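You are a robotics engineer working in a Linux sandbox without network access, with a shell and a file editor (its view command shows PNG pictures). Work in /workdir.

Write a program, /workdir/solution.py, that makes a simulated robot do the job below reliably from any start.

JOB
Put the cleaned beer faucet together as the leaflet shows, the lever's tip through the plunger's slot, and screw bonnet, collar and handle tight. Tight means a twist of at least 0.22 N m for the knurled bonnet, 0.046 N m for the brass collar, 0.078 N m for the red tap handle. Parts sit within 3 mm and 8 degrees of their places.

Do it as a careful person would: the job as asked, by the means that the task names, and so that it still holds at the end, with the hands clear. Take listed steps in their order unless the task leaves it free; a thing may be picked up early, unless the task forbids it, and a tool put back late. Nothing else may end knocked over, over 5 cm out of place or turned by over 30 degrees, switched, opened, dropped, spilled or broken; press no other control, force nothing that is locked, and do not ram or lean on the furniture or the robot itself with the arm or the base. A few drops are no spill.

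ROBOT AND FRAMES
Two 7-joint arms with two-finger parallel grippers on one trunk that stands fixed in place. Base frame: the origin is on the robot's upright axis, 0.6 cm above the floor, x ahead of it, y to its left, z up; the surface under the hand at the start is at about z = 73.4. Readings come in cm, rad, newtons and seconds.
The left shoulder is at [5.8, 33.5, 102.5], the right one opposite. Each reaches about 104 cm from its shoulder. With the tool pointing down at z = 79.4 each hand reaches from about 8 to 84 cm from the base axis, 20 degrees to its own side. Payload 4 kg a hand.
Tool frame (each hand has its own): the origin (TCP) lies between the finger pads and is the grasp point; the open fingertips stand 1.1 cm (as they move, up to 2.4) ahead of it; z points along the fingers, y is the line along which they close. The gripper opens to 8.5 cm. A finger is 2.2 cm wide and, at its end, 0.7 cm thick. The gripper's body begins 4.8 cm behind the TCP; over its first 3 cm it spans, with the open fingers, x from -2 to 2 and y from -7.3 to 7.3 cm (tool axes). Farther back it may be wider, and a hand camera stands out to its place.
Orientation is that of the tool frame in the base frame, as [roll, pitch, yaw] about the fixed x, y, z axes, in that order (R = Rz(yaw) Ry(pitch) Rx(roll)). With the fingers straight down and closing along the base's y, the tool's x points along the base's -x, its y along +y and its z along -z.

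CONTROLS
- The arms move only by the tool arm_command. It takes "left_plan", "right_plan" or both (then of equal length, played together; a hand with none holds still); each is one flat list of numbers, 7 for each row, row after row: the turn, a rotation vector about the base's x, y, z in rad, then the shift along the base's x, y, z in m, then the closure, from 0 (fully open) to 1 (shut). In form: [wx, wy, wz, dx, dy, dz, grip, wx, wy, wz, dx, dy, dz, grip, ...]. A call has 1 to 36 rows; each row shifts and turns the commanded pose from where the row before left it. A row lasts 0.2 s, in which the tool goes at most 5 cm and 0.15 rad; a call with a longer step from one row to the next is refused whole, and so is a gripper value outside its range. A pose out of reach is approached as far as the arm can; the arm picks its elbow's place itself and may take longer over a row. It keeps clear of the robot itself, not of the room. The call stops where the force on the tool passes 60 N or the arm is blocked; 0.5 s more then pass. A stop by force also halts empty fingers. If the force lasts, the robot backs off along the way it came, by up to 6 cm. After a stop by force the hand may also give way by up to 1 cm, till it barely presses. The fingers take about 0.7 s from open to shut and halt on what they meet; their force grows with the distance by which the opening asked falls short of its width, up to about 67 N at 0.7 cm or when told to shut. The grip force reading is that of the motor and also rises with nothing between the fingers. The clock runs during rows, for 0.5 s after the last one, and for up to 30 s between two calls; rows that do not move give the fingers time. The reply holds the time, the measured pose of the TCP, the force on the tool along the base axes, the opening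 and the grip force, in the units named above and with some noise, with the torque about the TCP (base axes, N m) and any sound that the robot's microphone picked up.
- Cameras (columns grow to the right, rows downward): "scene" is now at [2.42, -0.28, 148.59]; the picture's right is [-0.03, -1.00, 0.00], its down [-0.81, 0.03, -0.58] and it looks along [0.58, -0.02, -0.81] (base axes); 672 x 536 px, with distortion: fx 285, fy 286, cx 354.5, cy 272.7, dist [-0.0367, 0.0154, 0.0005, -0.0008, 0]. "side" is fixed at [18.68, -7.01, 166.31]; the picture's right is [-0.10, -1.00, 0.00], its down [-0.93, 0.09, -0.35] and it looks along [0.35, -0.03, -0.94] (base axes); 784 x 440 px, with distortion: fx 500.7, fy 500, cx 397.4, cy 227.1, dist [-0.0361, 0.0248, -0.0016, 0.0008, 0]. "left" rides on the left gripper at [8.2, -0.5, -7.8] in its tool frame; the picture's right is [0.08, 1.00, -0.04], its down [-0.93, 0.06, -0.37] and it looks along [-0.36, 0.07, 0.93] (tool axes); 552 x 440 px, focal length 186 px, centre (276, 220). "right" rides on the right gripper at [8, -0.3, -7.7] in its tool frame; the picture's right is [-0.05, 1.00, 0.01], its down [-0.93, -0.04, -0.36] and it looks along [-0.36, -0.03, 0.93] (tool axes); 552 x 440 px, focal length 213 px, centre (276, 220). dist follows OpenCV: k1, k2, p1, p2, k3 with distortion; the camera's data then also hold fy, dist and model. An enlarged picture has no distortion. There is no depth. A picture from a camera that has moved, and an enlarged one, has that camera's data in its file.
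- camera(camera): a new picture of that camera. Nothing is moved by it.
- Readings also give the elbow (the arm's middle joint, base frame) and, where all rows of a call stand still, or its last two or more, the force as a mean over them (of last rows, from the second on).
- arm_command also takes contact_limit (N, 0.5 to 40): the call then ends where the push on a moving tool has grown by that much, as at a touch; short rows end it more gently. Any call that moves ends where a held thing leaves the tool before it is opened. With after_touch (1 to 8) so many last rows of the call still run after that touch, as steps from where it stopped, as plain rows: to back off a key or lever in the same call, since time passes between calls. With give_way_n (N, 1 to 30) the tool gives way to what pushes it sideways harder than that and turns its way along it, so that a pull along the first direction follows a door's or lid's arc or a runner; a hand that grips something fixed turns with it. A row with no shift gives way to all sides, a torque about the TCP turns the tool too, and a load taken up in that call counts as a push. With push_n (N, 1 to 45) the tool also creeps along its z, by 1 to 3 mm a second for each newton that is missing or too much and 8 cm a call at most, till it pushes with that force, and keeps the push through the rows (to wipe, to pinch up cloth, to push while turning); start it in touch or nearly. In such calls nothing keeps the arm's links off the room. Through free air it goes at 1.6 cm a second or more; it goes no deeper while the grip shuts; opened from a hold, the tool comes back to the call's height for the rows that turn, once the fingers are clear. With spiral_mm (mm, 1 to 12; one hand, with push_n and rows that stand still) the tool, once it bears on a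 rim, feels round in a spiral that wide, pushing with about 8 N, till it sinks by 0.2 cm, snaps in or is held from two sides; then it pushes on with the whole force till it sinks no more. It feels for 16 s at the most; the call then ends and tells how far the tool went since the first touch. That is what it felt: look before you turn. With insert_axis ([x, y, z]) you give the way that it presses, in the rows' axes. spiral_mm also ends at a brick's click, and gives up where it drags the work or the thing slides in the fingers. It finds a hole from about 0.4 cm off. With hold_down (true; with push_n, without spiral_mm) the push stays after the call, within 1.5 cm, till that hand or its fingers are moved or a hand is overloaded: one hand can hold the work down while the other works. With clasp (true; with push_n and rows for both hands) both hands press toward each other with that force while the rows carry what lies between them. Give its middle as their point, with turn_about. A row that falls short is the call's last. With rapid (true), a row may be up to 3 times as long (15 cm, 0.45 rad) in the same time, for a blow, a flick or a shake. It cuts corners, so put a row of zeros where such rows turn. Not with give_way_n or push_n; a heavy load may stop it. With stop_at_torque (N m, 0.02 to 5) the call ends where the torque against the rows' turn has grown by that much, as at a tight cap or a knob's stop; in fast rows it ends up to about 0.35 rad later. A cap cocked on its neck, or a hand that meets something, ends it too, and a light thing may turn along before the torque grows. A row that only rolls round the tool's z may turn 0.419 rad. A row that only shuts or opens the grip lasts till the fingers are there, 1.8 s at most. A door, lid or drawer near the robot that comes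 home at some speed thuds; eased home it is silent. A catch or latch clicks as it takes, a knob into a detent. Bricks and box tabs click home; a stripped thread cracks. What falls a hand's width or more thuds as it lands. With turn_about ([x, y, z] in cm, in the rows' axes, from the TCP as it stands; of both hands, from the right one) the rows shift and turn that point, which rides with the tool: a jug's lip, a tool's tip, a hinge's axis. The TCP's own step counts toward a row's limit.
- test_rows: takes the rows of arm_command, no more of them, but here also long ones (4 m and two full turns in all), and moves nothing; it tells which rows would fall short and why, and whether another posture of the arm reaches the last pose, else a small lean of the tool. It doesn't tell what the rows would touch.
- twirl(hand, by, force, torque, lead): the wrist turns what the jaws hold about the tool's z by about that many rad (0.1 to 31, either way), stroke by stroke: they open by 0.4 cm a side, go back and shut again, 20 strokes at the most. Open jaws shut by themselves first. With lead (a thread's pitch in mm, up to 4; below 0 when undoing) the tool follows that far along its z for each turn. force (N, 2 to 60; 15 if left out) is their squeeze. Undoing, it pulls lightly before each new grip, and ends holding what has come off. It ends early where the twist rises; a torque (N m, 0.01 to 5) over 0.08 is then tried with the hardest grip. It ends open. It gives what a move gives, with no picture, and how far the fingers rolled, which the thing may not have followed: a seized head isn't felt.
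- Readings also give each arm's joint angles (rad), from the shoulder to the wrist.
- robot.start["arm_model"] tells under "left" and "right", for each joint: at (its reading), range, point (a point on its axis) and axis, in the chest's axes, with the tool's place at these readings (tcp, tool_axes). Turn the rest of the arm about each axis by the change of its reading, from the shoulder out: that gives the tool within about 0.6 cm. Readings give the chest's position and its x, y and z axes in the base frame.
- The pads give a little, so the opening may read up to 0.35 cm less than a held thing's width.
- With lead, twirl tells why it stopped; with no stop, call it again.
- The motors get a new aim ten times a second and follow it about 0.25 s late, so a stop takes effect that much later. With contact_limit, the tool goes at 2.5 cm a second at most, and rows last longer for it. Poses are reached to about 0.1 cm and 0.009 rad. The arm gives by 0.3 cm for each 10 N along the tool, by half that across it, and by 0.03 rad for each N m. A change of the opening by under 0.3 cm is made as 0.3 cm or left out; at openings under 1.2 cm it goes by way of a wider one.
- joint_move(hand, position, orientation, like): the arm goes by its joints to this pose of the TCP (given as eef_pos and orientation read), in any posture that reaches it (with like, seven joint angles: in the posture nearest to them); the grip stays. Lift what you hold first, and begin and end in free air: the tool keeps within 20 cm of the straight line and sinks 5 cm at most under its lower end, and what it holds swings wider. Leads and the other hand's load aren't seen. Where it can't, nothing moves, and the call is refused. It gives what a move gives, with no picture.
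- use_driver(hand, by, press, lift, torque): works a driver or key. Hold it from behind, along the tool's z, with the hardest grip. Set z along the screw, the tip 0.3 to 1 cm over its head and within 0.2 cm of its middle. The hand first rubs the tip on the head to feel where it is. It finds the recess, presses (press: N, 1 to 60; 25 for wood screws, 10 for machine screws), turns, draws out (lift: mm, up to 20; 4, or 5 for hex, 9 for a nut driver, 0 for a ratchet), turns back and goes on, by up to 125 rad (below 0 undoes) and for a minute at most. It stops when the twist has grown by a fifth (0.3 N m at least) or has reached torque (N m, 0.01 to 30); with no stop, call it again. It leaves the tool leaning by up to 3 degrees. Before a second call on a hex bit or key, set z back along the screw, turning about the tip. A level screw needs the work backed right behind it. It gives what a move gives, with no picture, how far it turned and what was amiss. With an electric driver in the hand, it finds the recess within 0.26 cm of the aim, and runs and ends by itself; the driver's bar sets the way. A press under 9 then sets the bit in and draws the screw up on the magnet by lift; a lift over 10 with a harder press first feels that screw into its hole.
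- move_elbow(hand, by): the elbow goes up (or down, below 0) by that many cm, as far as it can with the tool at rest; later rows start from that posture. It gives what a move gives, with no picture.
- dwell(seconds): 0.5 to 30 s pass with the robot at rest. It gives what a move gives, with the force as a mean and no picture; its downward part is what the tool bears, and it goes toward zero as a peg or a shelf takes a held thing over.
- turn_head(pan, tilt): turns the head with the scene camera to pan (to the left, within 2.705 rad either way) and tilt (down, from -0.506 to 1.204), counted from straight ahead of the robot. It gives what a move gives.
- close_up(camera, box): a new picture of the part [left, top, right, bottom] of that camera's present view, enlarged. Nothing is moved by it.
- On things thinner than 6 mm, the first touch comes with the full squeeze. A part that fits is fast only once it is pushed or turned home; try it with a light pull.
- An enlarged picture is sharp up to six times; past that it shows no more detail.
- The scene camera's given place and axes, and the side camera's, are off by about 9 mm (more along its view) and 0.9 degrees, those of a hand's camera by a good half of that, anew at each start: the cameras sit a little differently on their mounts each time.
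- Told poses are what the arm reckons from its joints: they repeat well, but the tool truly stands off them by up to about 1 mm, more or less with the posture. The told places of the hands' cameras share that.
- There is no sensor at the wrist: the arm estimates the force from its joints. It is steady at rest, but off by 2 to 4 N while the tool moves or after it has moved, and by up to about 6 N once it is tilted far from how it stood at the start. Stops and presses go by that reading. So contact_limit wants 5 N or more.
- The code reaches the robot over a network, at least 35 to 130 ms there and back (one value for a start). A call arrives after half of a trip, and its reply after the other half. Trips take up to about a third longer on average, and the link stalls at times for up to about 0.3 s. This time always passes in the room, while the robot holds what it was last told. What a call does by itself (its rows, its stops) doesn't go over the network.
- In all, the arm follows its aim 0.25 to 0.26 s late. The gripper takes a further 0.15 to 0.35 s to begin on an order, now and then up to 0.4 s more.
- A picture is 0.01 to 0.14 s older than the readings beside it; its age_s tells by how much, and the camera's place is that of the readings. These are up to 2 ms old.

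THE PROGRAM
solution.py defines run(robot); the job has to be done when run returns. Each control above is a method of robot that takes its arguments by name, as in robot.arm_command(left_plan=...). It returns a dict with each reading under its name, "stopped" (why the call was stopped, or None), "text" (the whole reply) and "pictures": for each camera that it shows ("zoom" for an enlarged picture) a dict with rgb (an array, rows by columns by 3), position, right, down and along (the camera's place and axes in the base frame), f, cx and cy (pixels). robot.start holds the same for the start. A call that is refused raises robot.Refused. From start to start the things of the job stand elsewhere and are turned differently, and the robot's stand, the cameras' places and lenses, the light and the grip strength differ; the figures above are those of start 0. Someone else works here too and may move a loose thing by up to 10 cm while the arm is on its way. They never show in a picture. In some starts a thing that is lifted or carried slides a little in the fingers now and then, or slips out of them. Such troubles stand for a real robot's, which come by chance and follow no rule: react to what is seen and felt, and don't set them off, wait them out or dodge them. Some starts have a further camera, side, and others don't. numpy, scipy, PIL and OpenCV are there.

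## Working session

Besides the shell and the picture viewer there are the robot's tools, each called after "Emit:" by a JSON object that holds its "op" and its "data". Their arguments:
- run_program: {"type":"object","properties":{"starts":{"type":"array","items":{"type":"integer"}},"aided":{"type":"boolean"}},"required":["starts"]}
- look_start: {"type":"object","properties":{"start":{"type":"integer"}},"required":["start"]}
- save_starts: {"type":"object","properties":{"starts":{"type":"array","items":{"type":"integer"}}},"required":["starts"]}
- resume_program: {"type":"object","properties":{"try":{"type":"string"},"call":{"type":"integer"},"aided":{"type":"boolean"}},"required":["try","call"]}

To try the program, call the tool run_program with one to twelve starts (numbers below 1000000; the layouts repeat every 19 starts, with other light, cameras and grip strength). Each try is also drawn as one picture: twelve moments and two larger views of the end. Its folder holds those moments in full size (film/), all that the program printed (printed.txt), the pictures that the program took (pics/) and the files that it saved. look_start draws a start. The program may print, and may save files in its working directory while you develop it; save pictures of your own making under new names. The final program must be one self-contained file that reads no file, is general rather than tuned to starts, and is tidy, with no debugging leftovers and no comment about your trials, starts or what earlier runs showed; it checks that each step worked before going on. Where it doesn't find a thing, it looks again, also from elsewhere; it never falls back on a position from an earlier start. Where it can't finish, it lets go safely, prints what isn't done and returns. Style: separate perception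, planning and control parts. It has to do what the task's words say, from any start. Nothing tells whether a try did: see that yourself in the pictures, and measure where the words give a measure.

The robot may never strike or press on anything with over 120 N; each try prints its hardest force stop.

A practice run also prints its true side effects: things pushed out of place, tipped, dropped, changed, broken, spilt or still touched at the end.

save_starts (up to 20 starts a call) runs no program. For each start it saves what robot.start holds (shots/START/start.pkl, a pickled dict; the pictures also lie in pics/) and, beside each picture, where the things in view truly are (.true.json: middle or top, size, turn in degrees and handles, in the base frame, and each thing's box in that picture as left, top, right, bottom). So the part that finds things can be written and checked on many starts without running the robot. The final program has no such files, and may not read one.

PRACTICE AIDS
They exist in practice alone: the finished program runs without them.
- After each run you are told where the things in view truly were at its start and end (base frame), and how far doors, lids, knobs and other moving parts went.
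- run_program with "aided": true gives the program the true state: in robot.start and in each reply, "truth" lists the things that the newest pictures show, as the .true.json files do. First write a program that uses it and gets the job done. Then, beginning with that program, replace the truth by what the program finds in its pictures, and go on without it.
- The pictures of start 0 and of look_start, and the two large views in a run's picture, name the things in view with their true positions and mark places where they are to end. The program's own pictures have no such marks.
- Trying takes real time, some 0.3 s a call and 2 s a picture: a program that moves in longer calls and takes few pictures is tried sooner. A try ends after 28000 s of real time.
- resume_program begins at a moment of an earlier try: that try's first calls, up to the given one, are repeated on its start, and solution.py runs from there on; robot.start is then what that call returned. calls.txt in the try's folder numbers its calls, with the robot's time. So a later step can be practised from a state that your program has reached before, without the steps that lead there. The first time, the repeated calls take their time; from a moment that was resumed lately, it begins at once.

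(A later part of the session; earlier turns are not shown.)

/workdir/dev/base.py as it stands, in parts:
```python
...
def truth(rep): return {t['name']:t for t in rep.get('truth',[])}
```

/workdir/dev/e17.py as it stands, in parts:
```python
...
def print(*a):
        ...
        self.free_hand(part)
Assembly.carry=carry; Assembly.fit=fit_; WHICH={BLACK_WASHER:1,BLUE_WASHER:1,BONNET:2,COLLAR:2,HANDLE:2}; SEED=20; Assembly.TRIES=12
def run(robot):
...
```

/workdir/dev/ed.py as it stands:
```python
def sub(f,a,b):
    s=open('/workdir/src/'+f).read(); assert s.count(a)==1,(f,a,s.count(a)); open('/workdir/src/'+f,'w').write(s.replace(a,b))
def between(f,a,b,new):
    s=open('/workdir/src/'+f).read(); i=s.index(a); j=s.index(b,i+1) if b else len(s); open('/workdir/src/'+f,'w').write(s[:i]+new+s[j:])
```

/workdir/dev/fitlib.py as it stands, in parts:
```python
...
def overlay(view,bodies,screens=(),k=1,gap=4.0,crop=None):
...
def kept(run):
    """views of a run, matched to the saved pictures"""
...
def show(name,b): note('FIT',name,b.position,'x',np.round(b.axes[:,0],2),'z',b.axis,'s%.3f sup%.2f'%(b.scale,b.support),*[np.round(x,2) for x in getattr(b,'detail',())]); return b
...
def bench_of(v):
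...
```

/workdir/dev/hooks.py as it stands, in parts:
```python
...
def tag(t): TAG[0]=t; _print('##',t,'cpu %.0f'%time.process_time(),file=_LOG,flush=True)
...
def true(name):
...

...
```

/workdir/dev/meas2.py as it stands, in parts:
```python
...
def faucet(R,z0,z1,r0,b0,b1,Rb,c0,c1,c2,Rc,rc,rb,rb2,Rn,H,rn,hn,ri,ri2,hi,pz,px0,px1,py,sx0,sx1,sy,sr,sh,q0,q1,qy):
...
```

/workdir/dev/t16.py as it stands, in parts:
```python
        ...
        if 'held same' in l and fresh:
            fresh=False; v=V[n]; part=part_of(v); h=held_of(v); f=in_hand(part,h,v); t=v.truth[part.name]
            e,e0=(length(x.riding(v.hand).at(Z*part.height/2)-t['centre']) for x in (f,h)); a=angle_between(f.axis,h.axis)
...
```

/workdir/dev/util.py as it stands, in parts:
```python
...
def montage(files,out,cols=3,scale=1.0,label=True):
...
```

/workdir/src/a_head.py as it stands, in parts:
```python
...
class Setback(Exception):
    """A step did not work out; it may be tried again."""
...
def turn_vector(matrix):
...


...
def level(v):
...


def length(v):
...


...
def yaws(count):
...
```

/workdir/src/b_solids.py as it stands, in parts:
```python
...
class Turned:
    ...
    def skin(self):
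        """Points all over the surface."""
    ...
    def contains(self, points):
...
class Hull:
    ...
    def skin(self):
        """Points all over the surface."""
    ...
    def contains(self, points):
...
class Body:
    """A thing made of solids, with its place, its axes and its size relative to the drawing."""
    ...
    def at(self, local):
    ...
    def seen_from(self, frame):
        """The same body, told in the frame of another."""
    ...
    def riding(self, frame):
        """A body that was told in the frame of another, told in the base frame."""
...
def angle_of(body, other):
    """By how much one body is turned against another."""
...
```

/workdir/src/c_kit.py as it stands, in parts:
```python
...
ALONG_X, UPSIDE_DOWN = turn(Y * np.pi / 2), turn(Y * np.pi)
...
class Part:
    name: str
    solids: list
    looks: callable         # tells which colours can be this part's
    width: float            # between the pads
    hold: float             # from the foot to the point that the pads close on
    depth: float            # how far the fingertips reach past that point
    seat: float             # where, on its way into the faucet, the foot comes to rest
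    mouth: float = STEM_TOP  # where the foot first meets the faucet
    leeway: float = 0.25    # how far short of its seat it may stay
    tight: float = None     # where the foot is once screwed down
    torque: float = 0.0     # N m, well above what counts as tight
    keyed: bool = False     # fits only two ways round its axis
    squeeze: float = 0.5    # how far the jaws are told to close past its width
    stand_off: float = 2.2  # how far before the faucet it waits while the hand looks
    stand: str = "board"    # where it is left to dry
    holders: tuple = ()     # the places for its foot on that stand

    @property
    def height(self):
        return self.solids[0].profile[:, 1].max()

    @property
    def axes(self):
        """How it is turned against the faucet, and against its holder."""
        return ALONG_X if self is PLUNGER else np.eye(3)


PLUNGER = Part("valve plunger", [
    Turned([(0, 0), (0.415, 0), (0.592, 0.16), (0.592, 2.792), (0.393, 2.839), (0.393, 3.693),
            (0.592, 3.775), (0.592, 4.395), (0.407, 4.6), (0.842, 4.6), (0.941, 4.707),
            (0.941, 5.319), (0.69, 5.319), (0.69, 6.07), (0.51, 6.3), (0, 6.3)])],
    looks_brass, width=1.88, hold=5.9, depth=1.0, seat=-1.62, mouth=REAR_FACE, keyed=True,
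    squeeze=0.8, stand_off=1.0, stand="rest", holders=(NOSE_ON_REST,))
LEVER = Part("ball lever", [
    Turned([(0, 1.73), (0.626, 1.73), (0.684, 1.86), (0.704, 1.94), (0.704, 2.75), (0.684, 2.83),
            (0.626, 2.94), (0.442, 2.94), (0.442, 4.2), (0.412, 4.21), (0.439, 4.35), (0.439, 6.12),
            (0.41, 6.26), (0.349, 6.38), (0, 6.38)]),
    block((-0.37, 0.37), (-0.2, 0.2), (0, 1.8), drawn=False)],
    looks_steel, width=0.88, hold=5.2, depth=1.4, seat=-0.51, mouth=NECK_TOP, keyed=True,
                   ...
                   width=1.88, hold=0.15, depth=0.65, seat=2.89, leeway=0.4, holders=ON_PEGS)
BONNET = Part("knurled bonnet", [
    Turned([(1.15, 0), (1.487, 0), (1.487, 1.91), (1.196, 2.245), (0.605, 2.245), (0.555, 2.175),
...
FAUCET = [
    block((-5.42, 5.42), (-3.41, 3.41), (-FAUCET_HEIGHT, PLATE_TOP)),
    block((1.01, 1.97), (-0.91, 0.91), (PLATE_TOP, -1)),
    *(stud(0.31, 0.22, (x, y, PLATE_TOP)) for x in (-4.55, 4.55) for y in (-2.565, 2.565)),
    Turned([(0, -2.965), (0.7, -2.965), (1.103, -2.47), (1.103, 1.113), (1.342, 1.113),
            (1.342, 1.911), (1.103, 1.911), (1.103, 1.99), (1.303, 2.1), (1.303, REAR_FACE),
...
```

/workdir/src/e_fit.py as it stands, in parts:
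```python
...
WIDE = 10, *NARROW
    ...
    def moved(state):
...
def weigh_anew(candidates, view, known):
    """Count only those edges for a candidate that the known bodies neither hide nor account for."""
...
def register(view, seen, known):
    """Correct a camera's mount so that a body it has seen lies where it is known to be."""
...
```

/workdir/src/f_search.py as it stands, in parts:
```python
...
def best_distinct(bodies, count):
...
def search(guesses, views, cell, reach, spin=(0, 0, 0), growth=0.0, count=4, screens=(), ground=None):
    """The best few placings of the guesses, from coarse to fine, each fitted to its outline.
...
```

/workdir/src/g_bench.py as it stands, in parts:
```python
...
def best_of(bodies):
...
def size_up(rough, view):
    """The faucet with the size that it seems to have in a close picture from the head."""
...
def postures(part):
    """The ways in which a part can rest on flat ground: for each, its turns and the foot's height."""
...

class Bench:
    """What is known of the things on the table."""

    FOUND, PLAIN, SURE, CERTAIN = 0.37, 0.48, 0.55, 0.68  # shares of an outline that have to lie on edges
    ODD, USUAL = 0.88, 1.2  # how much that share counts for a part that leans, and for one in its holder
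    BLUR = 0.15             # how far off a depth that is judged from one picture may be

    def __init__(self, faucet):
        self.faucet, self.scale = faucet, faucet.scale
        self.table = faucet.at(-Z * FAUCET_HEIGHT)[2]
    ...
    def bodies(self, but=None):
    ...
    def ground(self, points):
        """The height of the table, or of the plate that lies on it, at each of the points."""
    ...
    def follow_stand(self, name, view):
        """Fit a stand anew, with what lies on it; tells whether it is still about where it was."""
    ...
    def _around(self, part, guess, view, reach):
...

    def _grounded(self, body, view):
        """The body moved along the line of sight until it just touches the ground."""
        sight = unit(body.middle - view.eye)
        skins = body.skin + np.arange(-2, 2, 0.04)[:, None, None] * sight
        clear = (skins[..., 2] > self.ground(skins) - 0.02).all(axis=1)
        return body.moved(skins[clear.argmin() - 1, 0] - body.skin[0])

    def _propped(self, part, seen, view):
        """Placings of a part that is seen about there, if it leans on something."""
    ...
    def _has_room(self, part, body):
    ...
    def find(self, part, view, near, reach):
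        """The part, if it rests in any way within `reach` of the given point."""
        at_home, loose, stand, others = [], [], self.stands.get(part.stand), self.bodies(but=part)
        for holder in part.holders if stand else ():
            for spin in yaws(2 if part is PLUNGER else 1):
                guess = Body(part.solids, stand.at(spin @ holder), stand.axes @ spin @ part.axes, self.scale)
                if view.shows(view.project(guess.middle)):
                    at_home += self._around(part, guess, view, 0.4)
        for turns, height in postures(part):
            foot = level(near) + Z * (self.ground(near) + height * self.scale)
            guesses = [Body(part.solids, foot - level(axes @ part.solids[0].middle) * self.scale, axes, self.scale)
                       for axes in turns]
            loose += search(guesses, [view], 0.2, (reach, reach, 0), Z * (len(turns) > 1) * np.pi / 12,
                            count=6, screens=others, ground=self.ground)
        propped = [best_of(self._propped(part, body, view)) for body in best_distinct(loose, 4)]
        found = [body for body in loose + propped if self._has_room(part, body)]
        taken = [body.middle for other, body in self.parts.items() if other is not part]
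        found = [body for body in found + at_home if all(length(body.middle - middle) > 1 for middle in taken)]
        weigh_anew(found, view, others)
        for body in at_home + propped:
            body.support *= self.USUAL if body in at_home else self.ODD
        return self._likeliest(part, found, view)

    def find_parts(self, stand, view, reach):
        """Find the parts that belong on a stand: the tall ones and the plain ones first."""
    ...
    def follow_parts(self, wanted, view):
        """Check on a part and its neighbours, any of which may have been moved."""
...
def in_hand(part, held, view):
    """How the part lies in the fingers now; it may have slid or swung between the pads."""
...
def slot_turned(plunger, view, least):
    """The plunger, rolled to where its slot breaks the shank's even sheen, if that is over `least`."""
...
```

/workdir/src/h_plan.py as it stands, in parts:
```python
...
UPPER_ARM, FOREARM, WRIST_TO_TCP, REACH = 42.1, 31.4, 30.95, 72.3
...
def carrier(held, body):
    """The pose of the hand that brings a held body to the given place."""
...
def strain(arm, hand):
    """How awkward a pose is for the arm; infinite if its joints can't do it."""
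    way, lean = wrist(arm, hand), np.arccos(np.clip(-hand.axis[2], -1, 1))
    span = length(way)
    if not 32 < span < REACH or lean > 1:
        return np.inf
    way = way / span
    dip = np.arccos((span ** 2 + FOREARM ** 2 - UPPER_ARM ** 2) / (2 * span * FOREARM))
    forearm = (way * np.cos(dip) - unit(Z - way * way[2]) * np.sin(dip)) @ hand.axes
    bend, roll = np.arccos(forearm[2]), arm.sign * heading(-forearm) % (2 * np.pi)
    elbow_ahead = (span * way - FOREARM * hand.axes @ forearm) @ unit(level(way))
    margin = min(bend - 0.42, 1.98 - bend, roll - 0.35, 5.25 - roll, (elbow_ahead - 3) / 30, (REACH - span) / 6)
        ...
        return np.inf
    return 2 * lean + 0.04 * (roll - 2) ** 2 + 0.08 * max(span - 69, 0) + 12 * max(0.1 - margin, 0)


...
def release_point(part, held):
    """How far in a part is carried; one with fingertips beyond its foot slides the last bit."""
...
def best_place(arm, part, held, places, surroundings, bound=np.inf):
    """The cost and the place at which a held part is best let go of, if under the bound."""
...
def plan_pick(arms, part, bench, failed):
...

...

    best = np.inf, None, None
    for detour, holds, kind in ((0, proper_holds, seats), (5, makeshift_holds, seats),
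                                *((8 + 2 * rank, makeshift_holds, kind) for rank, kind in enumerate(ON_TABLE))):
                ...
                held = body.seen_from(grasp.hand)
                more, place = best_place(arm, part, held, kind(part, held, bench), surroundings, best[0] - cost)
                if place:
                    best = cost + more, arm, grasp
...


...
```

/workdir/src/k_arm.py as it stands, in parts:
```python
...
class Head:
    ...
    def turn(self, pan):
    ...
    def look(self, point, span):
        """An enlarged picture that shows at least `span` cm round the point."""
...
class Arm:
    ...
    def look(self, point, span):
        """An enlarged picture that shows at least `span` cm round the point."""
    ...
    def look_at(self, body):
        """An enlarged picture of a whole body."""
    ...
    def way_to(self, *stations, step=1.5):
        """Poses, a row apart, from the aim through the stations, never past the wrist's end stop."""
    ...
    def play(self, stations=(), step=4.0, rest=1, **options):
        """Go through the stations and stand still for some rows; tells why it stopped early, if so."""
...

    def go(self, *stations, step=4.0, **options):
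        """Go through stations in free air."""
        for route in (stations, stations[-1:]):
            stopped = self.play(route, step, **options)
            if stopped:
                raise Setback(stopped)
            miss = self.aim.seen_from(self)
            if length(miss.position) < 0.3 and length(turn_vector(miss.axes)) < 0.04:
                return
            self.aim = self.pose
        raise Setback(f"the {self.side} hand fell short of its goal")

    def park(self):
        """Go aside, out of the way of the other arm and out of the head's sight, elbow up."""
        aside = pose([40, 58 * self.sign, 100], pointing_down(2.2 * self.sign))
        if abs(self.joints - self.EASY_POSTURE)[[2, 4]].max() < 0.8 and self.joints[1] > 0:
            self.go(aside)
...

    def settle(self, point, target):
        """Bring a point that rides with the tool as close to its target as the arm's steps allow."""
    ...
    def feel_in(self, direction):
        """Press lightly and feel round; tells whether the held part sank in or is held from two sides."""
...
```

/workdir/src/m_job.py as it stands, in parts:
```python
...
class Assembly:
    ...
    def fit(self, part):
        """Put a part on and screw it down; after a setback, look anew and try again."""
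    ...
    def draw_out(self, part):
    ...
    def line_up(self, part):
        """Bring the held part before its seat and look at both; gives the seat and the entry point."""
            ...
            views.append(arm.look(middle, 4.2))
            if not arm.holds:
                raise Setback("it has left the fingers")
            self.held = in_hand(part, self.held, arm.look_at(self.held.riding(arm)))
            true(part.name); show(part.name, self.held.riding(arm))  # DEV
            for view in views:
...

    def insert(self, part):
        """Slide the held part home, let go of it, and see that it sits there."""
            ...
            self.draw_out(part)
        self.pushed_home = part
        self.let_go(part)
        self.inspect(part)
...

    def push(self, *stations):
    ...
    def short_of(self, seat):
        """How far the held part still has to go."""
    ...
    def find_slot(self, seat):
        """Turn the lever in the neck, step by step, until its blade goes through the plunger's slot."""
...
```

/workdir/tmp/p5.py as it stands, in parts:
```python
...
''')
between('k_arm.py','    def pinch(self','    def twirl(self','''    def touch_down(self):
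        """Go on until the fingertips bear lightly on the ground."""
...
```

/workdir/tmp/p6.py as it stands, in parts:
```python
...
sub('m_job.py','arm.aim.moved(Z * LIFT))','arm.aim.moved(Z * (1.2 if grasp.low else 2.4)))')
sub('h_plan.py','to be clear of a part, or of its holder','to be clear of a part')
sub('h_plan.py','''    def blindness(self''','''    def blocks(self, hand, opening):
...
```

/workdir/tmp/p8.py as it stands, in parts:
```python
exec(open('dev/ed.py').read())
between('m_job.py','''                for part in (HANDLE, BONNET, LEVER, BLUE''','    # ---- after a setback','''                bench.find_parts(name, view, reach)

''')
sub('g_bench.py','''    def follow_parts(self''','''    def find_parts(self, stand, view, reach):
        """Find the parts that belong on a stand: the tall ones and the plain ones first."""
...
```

```bash
cd /workdir && cat > /tmp/e.py <<'EOF'
exec(open('/workdir/dev/ed.py').read())
sub('m_job.py','''            if not arm.holds:
                raise Setback("it has left the fingers")
            self.held = in_hand(part, self.held, arm.look_at(self.held.riding(arm)))
            true(''','''            self.check_grip(part)
            true(''')
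between('m_job.py','    def insert(self','        self.pushed_home = part\n','''    def check_grip(self, part):
        """See how the part lies in the fingers; a long one may have swung out of a close picture."""
        arm, expected = self.arm, self.held.riding(self.arm)
        if not arm.holds:
            raise Setback("it has left the fingers")
        view = arm.look_at(expected)
        found = in_hand(part, self.held, view)
        if found.support < Bench.SURE and part.height > 3:
            wide_view = arm.look(expected.at(Z * part.hold), part.height + 1)
            other = in_hand(part, self.held, wide_view)
            if other.support > found.support and angle_of(other, found) > 0.15:
                found, view = other, wide_view
        self.held = slot_turned(found, view, 0.08) if part is PLUNGER else found

    def slide_in(self, part):
        """Push the held part on until it bears; gives by how much it stays short of its seat."""
        arm = self.arm
        seat, entry = self.line_up(part)
        home = carrier(self.held, seat)
        before = home.moved(entry - seat.position + 0.4 * seat.axis)
        arm.go(before, contact_limit=12)
        arm.settle(self.held.position, before.at(self.held.position))
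        home = home.moved(arm.aim.position - before.position)
        beyond = np.linspace(0, 0.9, 10) if release_point(part, self.held) == part.seat else [0]
        self.push(arm.aim.moved(-0.6 * seat.axis), *(home.moved(-depth * seat.axis) for depth in beyond))
        guided = self.short_of(seat) > part.leeway and arm.feel_in(-seat.axis)
        if part is LEVER and self.short_of(seat) > part.leeway:
            self.find_slot(seat)
        return self.short_of(seat) - (0.25 if guided and part.torque else 0)

    def insert(self, part):
        """Slide the held part home, let go of it, and see that it sits there."""
        tag("insert " + part.name)  # DEV
        for last_try in (False, True):
            short = self.slide_in(part)
            went_past = short < -0.65
            if short < part.leeway and not went_past:
                break
            if went_past or not last_try:
                self.draw_out(part)
        else:
            raise Setback("it doesn't go home")
''')
sub('h_plan.py','if not 32 < span < REACH or lean > 1:','if not 32 < span < REACH or lean > 1.3:')
sub('h_plan.py','''    return 2 * lean + 0.04 * (roll - 2) ** 2 + 0.08 * max(span - 69, 0) + 12 * max(0.1 - margin, 0)
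''','''    return (2 * lean + 12 * max(lean - 0.7, 0) ** 2 + 0.04 * (roll - 2) ** 2
            + 0.08 * max(span - 69, 0) + 12 * max(0.1 - margin, 0))
''')
EOF
python3 /tmp/e.py; sed -i 's/f=in_hand(part,h,v)/f=in_hand(part,h,v)/' dev/t16.py; grep -E "plan knurled|^Setback with the knurled|TRUE knurled" runs/034_start136/log.txt | sed -E 's/ +/ /g; s/knurled bonnet//; s/(\.[0-9][0-9])[0-9]+/\1/g' | uniq | cut -c1-110 | head -48
```

```text
 plan  seats 0.80 right [ 0. 0. 0. -1.30] proper_holds 2.98
 TRUE  ([63.8, -2.8, 75.4], -161.0, 0, [74.3, 76.5])
Setback with the : test release.
 TRUE  ([63.8, -2.8, 75.4], -162.0, 0, [74.3, 76.5])
 plan  seats 0.85 right [ 0. 0. 0. -0.52] proper_holds 2.98
 TRUE  ([63.9, -2.8, 75.4], -163.0, 0, [74.3, 76.5])
Setback with the : test release.
 TRUE  ([58.9, -2.5, 75.4], -157.0, 180, [74.3, 76.5])
 plan  upside_down_room 15.52 right [-0.13 0.07 0. -2.09] makeshift_holds 2.98
 TRUE  ([59.1, -2.5, 75.4], -155.0, 180, [74.3, 76.5])
Setback with the : it can't be put on as it is held.
 plan  upside_down_room 14.70 right [-0.04 0.15 0. -2.88 ] makeshift_holds 2.98
 TRUE  ([50.0, -38.7, 74.6], 160.0, 180, [73.5, 75.7])
Setback with the : it can't be put on as it is held.
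 plan  upside_down_room 14.76 right [ 0.07 0.13 0. -3.66] makeshift_holds 2.99
 TRUE  ([49.8, -38.9, 74.6], 160.0, 180, [73.5, 75.7])
Setback with the : it can't be put on as it is held.
 plan  upside_down_room 14.84 right [ 0.15 0.04 0. -4.45] makeshift_holds 2.99
 TRUE  ([49.9, -38.6, 74.6], -154.0, 180, [73.5, 75.7])
Setback with the : it can't be put on as it is held.
 plan  upside_down_room 15.14 right [ 0.15 0.04 0. -1.30] makeshift_holds 2.99
 TRUE  ([50.0, -38.7, 74.6], -63.0, 180, [73.5, 75.7])
Setback with the : it can't be put on as it is held.
 plan  lying_room 15.37 right [ 0.91 0.24 0. -1.30] makeshift_holds 2.99
 TRUE  ([49.9, -38.5, 74.6], -61.0, 180, [73.5, 75.7])
Setback with the : it can't be put on as it is held.
 plan  seats 6.66 right [-0.59 0.12 0. -1.77] proper_holds 2.98
 TRUE  ([50.3, -38.5, 75.0], 168.0, 90, [73.4, 76.5])
 TRUE  ([58.8, -26.6, 90.6], -75.0, 0, [89.5, 91.8])
 TRUE  ([59.0, -26.7, 84.2], -75.0, 0, [83.1, 85.3])
 TRUE  ([59.0, -26.7, 83.8], 29.0, 0, [82.7, 85.0])
 TRUE  ([59.0, -26.7, 83.8], 26.0, 0, [82.7, 85.0])
```

```bash
cd /workdir && grep -nE "plan knurled|^Setback with the knurled|TRUE knurled" runs/034_start138/log.txt | sed -E 's/ +/ /g; s/knurled bonnet//; s/(\.[0-9][0-9])[0-9]+/\1/g' | uniq | cut -c1-100 | head -34; for r in 034_start138 034_start137; do for n in $(grep -n "fell short" runs/$r/log.txt | head -2 | cut -d: -f1); do echo "-- $r $n"; sed -n "$((n-4)),${n}p" runs/$r/log.txt | sed -E 's/ +/ /g; s/(\.[0-9][0-9])[0-9]+/\1/g' | cut -c1-210; done; done
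```

```text
384: plan  seats 0.97 right [ 0. 0. 0. -1.83] proper_holds 2.87
400: TRUE  ([63.7, 5.5, 75.7], -120.0, 0, [74.6, 76.7])
406:Setback with the : test release.
430: TRUE  ([62.7, 3.8, 75.7], -116.0, 0, [74.6, 76.7])
432: plan  seats 0.73 right [ 0. 0. 0. -2.88] proper_holds 2.87
448: TRUE  ([62.7, 3.8, 75.7], -116.0, 0, [74.6, 76.7])
454:Setback with the : test release.
460: TRUE  ([66.9, 65.3, 1.3], 91.0, 90, [-0.7, 3.3])
466: TRUE  ([66.1, 109.6, 1.3], -89.0, 90, [-0.7, 3.3])
598: TRUE  ([65.6, 132.7, 1.3], 64.0, 90, [-0.3, 2.9])
600: plan  lying_room 13.23 right [ 0. 0. 0. -3.21] makeshift_holds 2.87
607: plan  lying_room 13.53 right [ 0. 0. 0. -3.19] makeshift_holds 2.87
618:Setback with the : the knurled bonnet isn't where it was.
750: TRUE  ([65.6, 132.7, 1.3], 64.0, 90, [-0.3, 2.9])
752:Setback with the : there is no way to take the knurled bonnet.
880: TRUE  ([65.6, 132.7, 1.3], 64.0, 90, [-0.3, 2.9])
882: plan  seats 3.24 right [ 0.52 0.31 0. -1.02] proper_holds 2.87
889: plan  seats 3.22 right [ 0.40 0.45 0. -0.71] proper_holds 2.87
896: plan  lying_room 12.13 right [0. 0. 0. 0.10] makeshift_holds 2.17
903: plan  seats 3.29 left [-0.69 0.04 0. 4.64] proper_holds 2.87
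912:Setback with the : it doesn't keep still.
1045: TRUE  ([65.6, 132.7, 1.3], 64.0, 90, [-0.3, 2.9])
1047: plan  seats 3.75 right [-0.52 -0.31 0. -1.02] proper_holds 2.87
1054: plan  seats 3.25 left [ 0.69 -0.08 0. 1.44] proper_holds 2.87
1063:Setback with the : the knurled bonnet isn't where it was.
1195: TRUE  ([65.6, 132.7, 1.3], 64.0, 90, [-0.3, 2.9])
1197: plan  lying_room 15.13 left [-0.62 0.05 0. 1.48] makeshift_holds 2.17
1204:Setback with the : the knurled bonnet isn't where it was.
1212: TRUE  ([65.6, 132.7, 1.3], 64.0, 90, [-0.3, 2.9])
1218: TRUE  ([65.6, 132.7, 1.3], 64.0, 90, [-0.3, 2.9])
1351: TRUE  ([65.6, 132.7, 1.3], 64.0, 90, [-0.3, 2.9])
1353: plan  lying_room 15.00 right [ 0.02 0.31 0. -3.20] makeshift_holds 2.87
1360:Setback with the : the knurled bonnet isn't where it was.
1493: TRUE  ([65.6, 132.7, 1.3], 64.0, 90, [-0.3, 2.9])
-- 034_start138 1525
 [2298.2] l n1 d[-0.03 0.14 0.13] p[20.61 24.47 90.99] lean[ 0.70 -0.06] yaw1.49 f[ 0. -0.1 3. ] w3.99 g0.1 
 [2301.4] l n12 d[19.39 33.63 9.17] p[ 39.98 58.19 100.08] lean[ 0.00 -0.00] yaw2.19 f[-0.8 0.8 2.5] w3.99 g0.1 J[-0.6 0.3 0. 1.6 -0. 1.2 1.6] 
 [2306.4] r n23 d[-11.8 80.53 -9.26] p[28.54 19.45 91.07] lean[-0.46 -0.37] yaw-0.93 f[-1.5 2.8 -1.7] w3.99 g0.1 J[ 1.2 1.1 -0.5 0.7 0.8 1.9 0.6] right hand out of reach, approached as far as the arm can: row 2
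 [2307.2] r n2 d[-0.34 3.08 -0.33] p[28.58 19.43 91.06] lean[-0.46 -0.37] yaw-0.93 f[-1.2 2.4 -2. ] w3.99 g0.0 right hand out of reach, approached as far as the arm can: row 1 (row 1: the arm would meet the oth
Setback with the knurled bonnet: the right hand fell short of its goal.
-- 034_start138 1530
## recover knurled bonnet cpu 1639
 [2308.3] r n3 d[0. 0. 0.] p[28.58 19.43 91.06] lean[-0.46 -0.37] yaw-0.93 f[-1.4 2.5 -2. ] w3.99 g0.0 
 [2309.1] r n4 d[-0.08 -0.06 4.2 ] p[28.59 19.42 91.06] lean[-0.46 -0.37] yaw-0.93 f[-1.4 2.6 -2.1] w3.99 g0.0 right hand out of reach, approached as far as the arm can: row 1 (row 1: the arm would meet the oth
 [2309.8] r n4 d[-0.09 -0.05 4.2 ] p[28.58 19.43 91.06] lean[-0.46 -0.37] yaw-0.93 f[-1.2 2.3 -1.8] w3.99 g0.0 right hand out of reach, approached as far as the arm can: row 1 (row 1: the arm would meet the oth
Setback with the knurled bonnet: the right hand fell short of its goal.
-- 034_start137 2104
 FIT knurled bonnet [62.69 15.41 75.50] x [1. 0. 0.] z [-0.00 0.00 1. ] s1.06 sup0.69 0.69 0.93 [0.5 0.47 0.42] ERR[-0.01 0.03 0.01]
 FIT knurled bonnet [62.68 15.38 75.60] x [1. 0. 0.] z [0. 0. 1.] s1.06 sup0.60 0.6 0.94 [0.52 0.49 0.46] ERR[-0.01 -0.01 0.1 ]
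 [3168.6] l n11 d[ 0.03 0.01 -4.3 ] {'contact_limit': 10} p[62.86 15.42 78.68] lean[ 0.00 -0.00] yaw1.57 f[-1.7 1. 5. ] w4.15 g0.5 J[ 0.2 0.9 -0.1 1.3 0.2 1. 1.2] 
 [3169.8] l n3 d[-0.17 0.01 -0.49] {'contact_limit': 10} p[62.92 15.42 78.65] lean[ 0.00 -0.01] yaw1.57 f[-0.8 2.5 9.7] w4.2 g1.5 
Setback with the knurled bonnet: the left hand fell short of its goal.
-- 034_start137 3791
 FIT red tap handle [ 44.00 -30.09 75.68] x [-0.05 0. -1. ] z [-0.99 0.04 0.05] s1.06 sup0.94 0.94 0.53 [1.02 0.52 0.54] ERR[-0.18 0.02 0.11]
 FIT red tap handle [ 43.99 -30.08 75.66 ] x [-0.06 0. -1. ] z [-0.99 0.04 0.05] s1.06 sup0.79 0.79 0.54 [1.01 0.51 0.52] ERR[-0.19 0.02 0.1 ]
 [5795.0] l n4 d[ 0.02 0.02 -11.89] {'contact_limit': 12} p[ 36.52 -29.75 85.39] lean[-0.03 -0.73] yaw-0.04 f[-3.5 3.4 0.9] w3.6 g0.1 left hand out of reach, approached as far as the arm can: row 3 (row 3: the 
 [5795.8] l n3 d[-0.08 0.03 -4.04] {'contact_limit': 12} p[ 36.51 -29.76 85.42] lean[-0.03 -0.73] yaw-0.04 f[-3.5 3.4 0.8] w3.6 g0.0 left hand out of reach, approached as far as the arm can: row 1 (row 1: the a
Setback with the red tap handle: the left hand fell short of its goal.
```

```bash
cd /workdir && cat > /tmp/e.py <<'EOF'
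exec(open('/workdir/dev/ed.py').read())
between('k_arm.py','    def go(self','    def park(self','''    def go(self, *stations, step=4.0, **options):
        """Go through stations in free air; an arm that gets stuck backs out the way it came."""
        way = self.way_to(*stations, step=step)
        for route in (stations, stations[-1:]):
            stopped = self.play(route, step, **options)
            if stopped:
                raise Setback(stopped)
            miss = self.aim.seen_from(self)
            if length(miss.position) < 0.3 and length(turn_vector(miss.axes)) < 0.04:
                return
            self.aim = self.pose
        here = np.argmin([length(hand.position - self.position) + 20 * angle_of(hand, self) for hand in way])
        self.play(way[here::-1][1:4], step)
        raise Setback(f"the {self.side} hand fell short of its goal")

''')
sub('h_plan.py','''    span = length(way)
    if not 32 < span < REACH or lean > 1.3:
''','''    span, at_chest = length(way), way[0] < 19 and way[1] * arm.sign < -16
    if not 32 < span < REACH or lean > 1.3 or at_chest:
''')
sub('h_plan.py','''                more, place = best_place(arm, part, held, kind(part, held, bench), surroundings, best[0] - cost)
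''','''                places = [place for place in kind(part, held, bench) if kind is seats or makes_a_change(place)]
                more, place = best_place(arm, part, held, places, surroundings, best[0] - cost)
''')
sub('h_plan.py','''    best = np.inf, None, None
    for detour''','''    def makes_a_change(place):
        return part.keyed or length(place.middle - body.middle) > 3 or place.axis @ body.axis < 0.95

    best = np.inf, None, None
    for detour''')
EOF
python3 /tmp/e.py; cat > dev/t22.py <<'EOF'
exec(open('/workdir/dev/fitlib.py').read())
V=kept('034_start137'); v=V[21]; b=bench_of(v); print(v.truth[PLUNGER.name]['centre'],v.truth[PLUNGER.name]['tilt'])
try: b.follow_parts(PLUNGER,v)
except Setback as e: print(e)
print(b.parts[PLUNGER].at(Z*3.15))
EOF
export OMP_NUM_THREADS=1; (python3 dev/t22.py > tmp/o1 2>&1; python3 dev/t16.py 033_start12 033_start131 033_start132 >> tmp/o1 2>&1 & python3 dev/t16.py 032 > tmp/o2 2>&1; wait); cut -c1-400 tmp/o1 tmp/o2
```

```text
[70.2, -25.4, 76.9] 33
    FIT rest [ 69.236 -23.036  74.747] x [ 0.39 -0.92  0.  ] z [0. 0. 1.] s1.069 sup0.77
    FIT valve plunger [ 68.695 -22.303  78.303] x [-0.18  0.34 -0.92] z [ 0.412 -0.826 -0.385] s1.069 sup0.29 0.29 0.5 [0.84 0.57 0.35]
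    FIT valve plunger [ 69.36  -22.385  78.693] x [-0.2   0.44 -0.88] z [ 0.297 -0.827 -0.477] s1.069 sup0.24 0.24 0.44 [0.84 0.57 0.34]
    FIT valve plunger [ 68.11  -21.228  77.376] x [ 0. -0. -1.] z [ 0.468 -0.884  0.   ] s1.069 sup0.23 0.23 0.44 [0.95 0.64 0.38]
    FIT valve plunger [ 70.134 -25.458  77.376] x [-0.  0. -1.] z [-0.386  0.922  0.   ] s1.069 sup0.17 0.3 0.22 [1.48 1.42 1.39]
the valve plunger isn't where it was
[ 69.641 -23.979  77.376]
033_start127 22 valve plun [0.63 0.11 2.32 0.92] 53; 25s
valve plunger 7 [0.63 0.66 0.71] [0.1  0.12 0.13] [0.13 1.03 2.32]
ball lever 7 [0.45 0.49 0.59] [0.1  0.14 0.16] [0.11 0.16 0.16]
black ball washer 7 [0.56 0.57 0.67] [0.11 0.21 0.29] [0.12 0.15 0.2 ]
blue friction washer 7 [0.64 0.66 0.69] [0.11 0.16 0.16] [0.1  0.17 0.18]
knurled bonnet 7 [0.65 0.69 0.78] [0.07 0.11 0.11] [0.07 0.22 0.3 ]
brass collar 7 [0.74 0.76 0.8 ] [0.13 0.15 0.15] [0.13 0.17 0.21]
red tap handle 7 [0.63 0.66 0.76] [0.09 0.18 0.19] [0.18 0.4  0.57]
032_start116 28 ball lever [0.38 0.4  0.25 0.  ] 1; 032_start116 37 black ball [0.65 0.47 0.46 0.  ] 0; 032_start116 66 brass coll [0.74 0.43 0.35 0.01] 1; 032_start116 76 red tap ha [0.66 0.45 0.23 0.01] 1; 032_start119 40 blue frict [0.6  0.03 0.23 0.2 ] 11; 032_start120 36 valve plun [0.27 0.19 0.2  0.01] 169; 032_start120 42 ball lever [0.32 0.1  0.1  0.  ] 0; 032_start122 22 valve plun [0.5  
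valve plunger 9 [0.27 0.45 0.62] [0.09 0.2  0.23] [0.14 0.71 2.52]
ball lever 8 [0.32 0.36 0.46] [0.11 0.23 0.4 ] [0.12 0.19 0.25]
black ball washer 8 [0.52 0.53 0.64] [0.07 0.22 0.47] [0.08 0.24 0.46]
blue friction washer 9 [0.54 0.57 0.6 ] [0.07 0.16 0.16] [0.12 0.19 0.23]
knurled bonnet 8 [0.54 0.59 0.7 ] [0.09 0.15 0.17] [0.09 0.15 0.16]
brass collar 8 [0.68 0.69 0.74] [0.1  0.23 0.43] [0.13 0.39 0.48]
red tap handle 8 [0.52 0.55 0.66] [0.15 0.27 0.45] [0.14 0.38 0.47]
```

```bash
cd /workdir && cat > dev/t22.py <<'EOF'
exec(open('/workdir/dev/fitlib.py').read())
V=kept('034_start137'); v=V[21]; b=bench_of(v); t=v.truth[PLUNGER.name]
b.follow_stand('rest',v)
ax=turn(Z*np.radians(t['yaw']))@turn(Y*np.radians(t['tilt']))@ALONG_X
g=Body(PLUNGER.solids,np.array(t['centre'])-ax[:,2]*3.15*b.scale,ax,b.scale)
f=fit(g,[v],0.3,0.1,screens=b.bodies(but=PLUNGER),spreads=WIDE); show('true',f); weigh_anew([f],v,b.bodies(but=PLUNGER)); print(f.support,b._has_room(PLUNGER,f),[o.contains(f.skin+.1*Z).mean() for o in b.bodies(but=PLUNGER)],f.skin[:,2].min()-b.table)
a=b._around(PLUNGER,b.parts[PLUNGER],v,1.2)
for x in a: show('around',x)
for x in b._propped(PLUNGER,a[0],v): show('propped',x); print(b._has_room(PLUNGER,x))
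montage([overlay(v,[f],k=2,crop=40),overlay(v,[a[0]],k=2,crop=40)],'/workdir/tmp/a.png',cols=2,scale=1)
EOF
OMP_NUM_THREADS=1 python3 dev/t22.py
```

```text
    FIT rest [ 69.236 -23.036  74.747] x [ 0.39 -0.92  0.  ] z [0. 0. 1.] s1.069 sup0.77
    FIT true [ 69.017 -22.923  78.748] x [-0.24  0.49 -0.84] z [ 0.371 -0.754 -0.541] s1.069 sup0.59
0.6050202125726745 True [np.float64(0.0), np.float64(0.0), np.float64(0.024916943521594685), np.float64(0.0), np.float64(0.0), np.float64(0.0), np.float64(0.0), np.float64(0.0), np.float64(0.0), np.float64(0.0)] -0.12986538690857685
    FIT around [ 68.11  -21.228  77.376] x [ 0. -0. -1.] z [ 0.468 -0.884  0.   ] s1.069 sup0.19
    FIT around [ 67.584 -20.037  77.376] x [ 0. -0. -1.] z [ 0.393 -0.92   0.   ] s1.069 sup0.18
    FIT around [ 69.265 -19.338  77.376] x [ 0. -0. -1.] z [ 0.398 -0.917  0.   ] s1.069 sup0.18
    FIT propped [ 68.695 -22.303  78.303] x [-0.18  0.34 -0.92] z [ 0.412 -0.826 -0.385] s1.069 sup0.31
True
    FIT propped [ 68.497 -22.225  76.635] x [-0.07  0.13 -0.99] z [ 0.466 -0.873 -0.146] s1.069 sup0.23
False
    FIT propped [ 69.36  -22.385  78.693] x [-0.2   0.44 -0.88] z [ 0.297 -0.827 -0.477] s1.069 sup0.25
True
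```

```bash
cd /workdir && cat > /tmp/e.py <<'EOF'
exec(open('/workdir/dev/ed.py').read())
sub('g_bench.py','''class Bench:
''','''def steep_postures(part):
    """The ways in which a long part can lean with one end on the ground."""
    for tilt in (-0.55, 0.55) if part.long else ():
        body = Body(part.solids, np.zeros(3), turn(Y * tilt) @ ALONG_X)
        yield [spin @ body.axes for spin in yaws(24)], -body.skin[:, 2].min()


class Bench:
''')
between('g_bench.py','        for turns, height in postures(part):','        found = [body for body in loose + propped','''        for posture in postures(part):
            loose += self._resting(part, *posture, view, near, reach)
        if best_of(at_home + loose).support < self.SURE:
            steep = [self._resting(part, *posture, view, near, reach)[0] for posture in steep_postures(part)]
        propped = [best_of(self._propped(part, body, view)) for body in best_distinct(loose, 4) + steep]
''')
sub('g_bench.py','''        at_home, loose, stand, others = [], [], self.stands.get(part.stand), self.bodies(but=part)
''','''        at_home, loose, steep = [], [], []
        stand, others = self.stands.get(part.stand), self.bodies(but=part)
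''')
sub('g_bench.py','''    def _grounded(self''','''    def _resting(self, part, turns, height, view, near, reach):
        """The best placings on the ground of a part in one posture."""
        foot = level(near) + Z * (self.ground(near) + height * self.scale)
        guesses = [Body(part.solids, foot - level(axes @ part.solids[0].middle) * self.scale, axes, self.scale)
                   for axes in turns]
        return search(guesses, [view], 0.2, (reach, reach, 0), Z * (len(turns) > 1) * np.pi / 12,
                      count=6, screens=self.bodies(but=part), ground=self.ground)

    def _grounded(self''')
sub('c_kit.py','''    @property
    def axes(self):
        """How it is turned against''','''    @property
    def long(self):
        return self.height > 2 * self.width

    @property
    def axes(self):
        """How it is turned against''')
sub('m_job.py','and part.height > 3:','and part.long:')
EOF
python3 /tmp/e.py; cat > dev/t22.py <<'EOF'
exec(open('/workdir/dev/fitlib.py').read())
V=kept('034_start137'); v=V[21]; b=bench_of(v); print(v.truth[PLUNGER.name]['centre'],v.truth[PLUNGER.name]['tilt'])
try: b.follow_parts(PLUNGER,v)
except Setback as e: print(e)
print(b.parts[PLUNGER].at(Z*3.15))
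v=[v for v in V[22:] if v.tag=='stock'][2]; v.rgb; v.mount.error=V[5].k['e'].copy()
sv=V[5]; sv.rgb; sv.mount=v.mount; r=size_up(Body(FAUCET,[64.1,-2.2,81.19],b.faucet.axes),sv); register(sv,r,b.faucet)
b.follow_stand('rest',v); del b.parts[PLUNGER]; b.find_parts('rest',v,4); print(b.parts[PLUNGER].at(Z*3.15))
EOF
OMP_NUM_THREADS=1 python3 dev/t22.py | cut -c1-150; sed -i 's/WHICH={BLACK_WASHER:1,BLUE_WASHER:1,BONNET:2,COLLAR:2,HANDLE:2}; SEED=20/WHICH={PLUNGER:2,LEVER:1,BONNET:1,HANDLE:1}; SEED=30/; s/Assembly.TRIES=12/Assembly.TRIES=9/' dev/e17.py; dev/mk.sh dev/e17.py
```

```text
[70.2, -25.4, 76.9] 33
    FIT rest [ 69.236 -23.036  74.747] x [ 0.39 -0.92  0.  ] z [0. 0. 1.] s1.069 sup0.77
    FIT valve plunger [ 68.695 -22.303  78.303] x [-0.18  0.34 -0.92] z [ 0.412 -0.826 -0.385] s1.069 sup0.29 0.29 0.5 [0.84 0.57 0.35]
    FIT valve plunger [ 69.36  -22.385  78.693] x [-0.2   0.44 -0.88] z [ 0.297 -0.827 -0.477] s1.069 sup0.24 0.24 0.44 [0.84 0.57 0.34]
    FIT valve plunger [ 69.007 -22.904  78.886] x [-0.24  0.49 -0.84] z [ 0.369 -0.752 -0.546] s1.069 sup0.54 0.54 0.62 [0.81 0.55 0.34]
    FIT valve plunger [ 68.11  -21.228  77.376] x [ 0. -0. -1.] z [ 0.468 -0.884  0.   ] s1.069 sup0.23 0.23 0.44 [0.95 0.64 0.38]
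[ 70.251 -25.435  77.048]
    FIT rest [ 69.248 -23.119  74.747] x [ 0.39 -0.92  0.  ] z [0. 0. 1.] s1.069 sup0.63
    FIT valve plunger [ 68.795 -22.844  79.064] x [-0.24  0.49 -0.84] z [ 0.368 -0.754 -0.544] s1.069 sup0.63 0.63 0.56 [0.57 0.38 0.25]
    FIT valve plunger [ 69.609 -22.022  78.528] x [ 0.    0.44 -0.9 ] z [ 0.208 -0.878 -0.43 ] s1.069 sup0.35 0.35 0.42 [0.63 0.46 0.27]
    FIT valve plunger [ 68.795 -22.844  79.064] x [-0.24  0.49 -0.84] z [ 0.368 -0.754 -0.544] s1.069 sup0.63 0.63 0.56 [0.57 0.38 0.25]
    FIT valve plunger [ 69.609 -22.022  78.528] x [ 0.    0.44 -0.9 ] z [ 0.208 -0.878 -0.43 ] s1.069 sup0.35 0.35 0.42 [0.63 0.46 0.27]
[ 70.034 -25.382  77.233]
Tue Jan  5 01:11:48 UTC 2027
```

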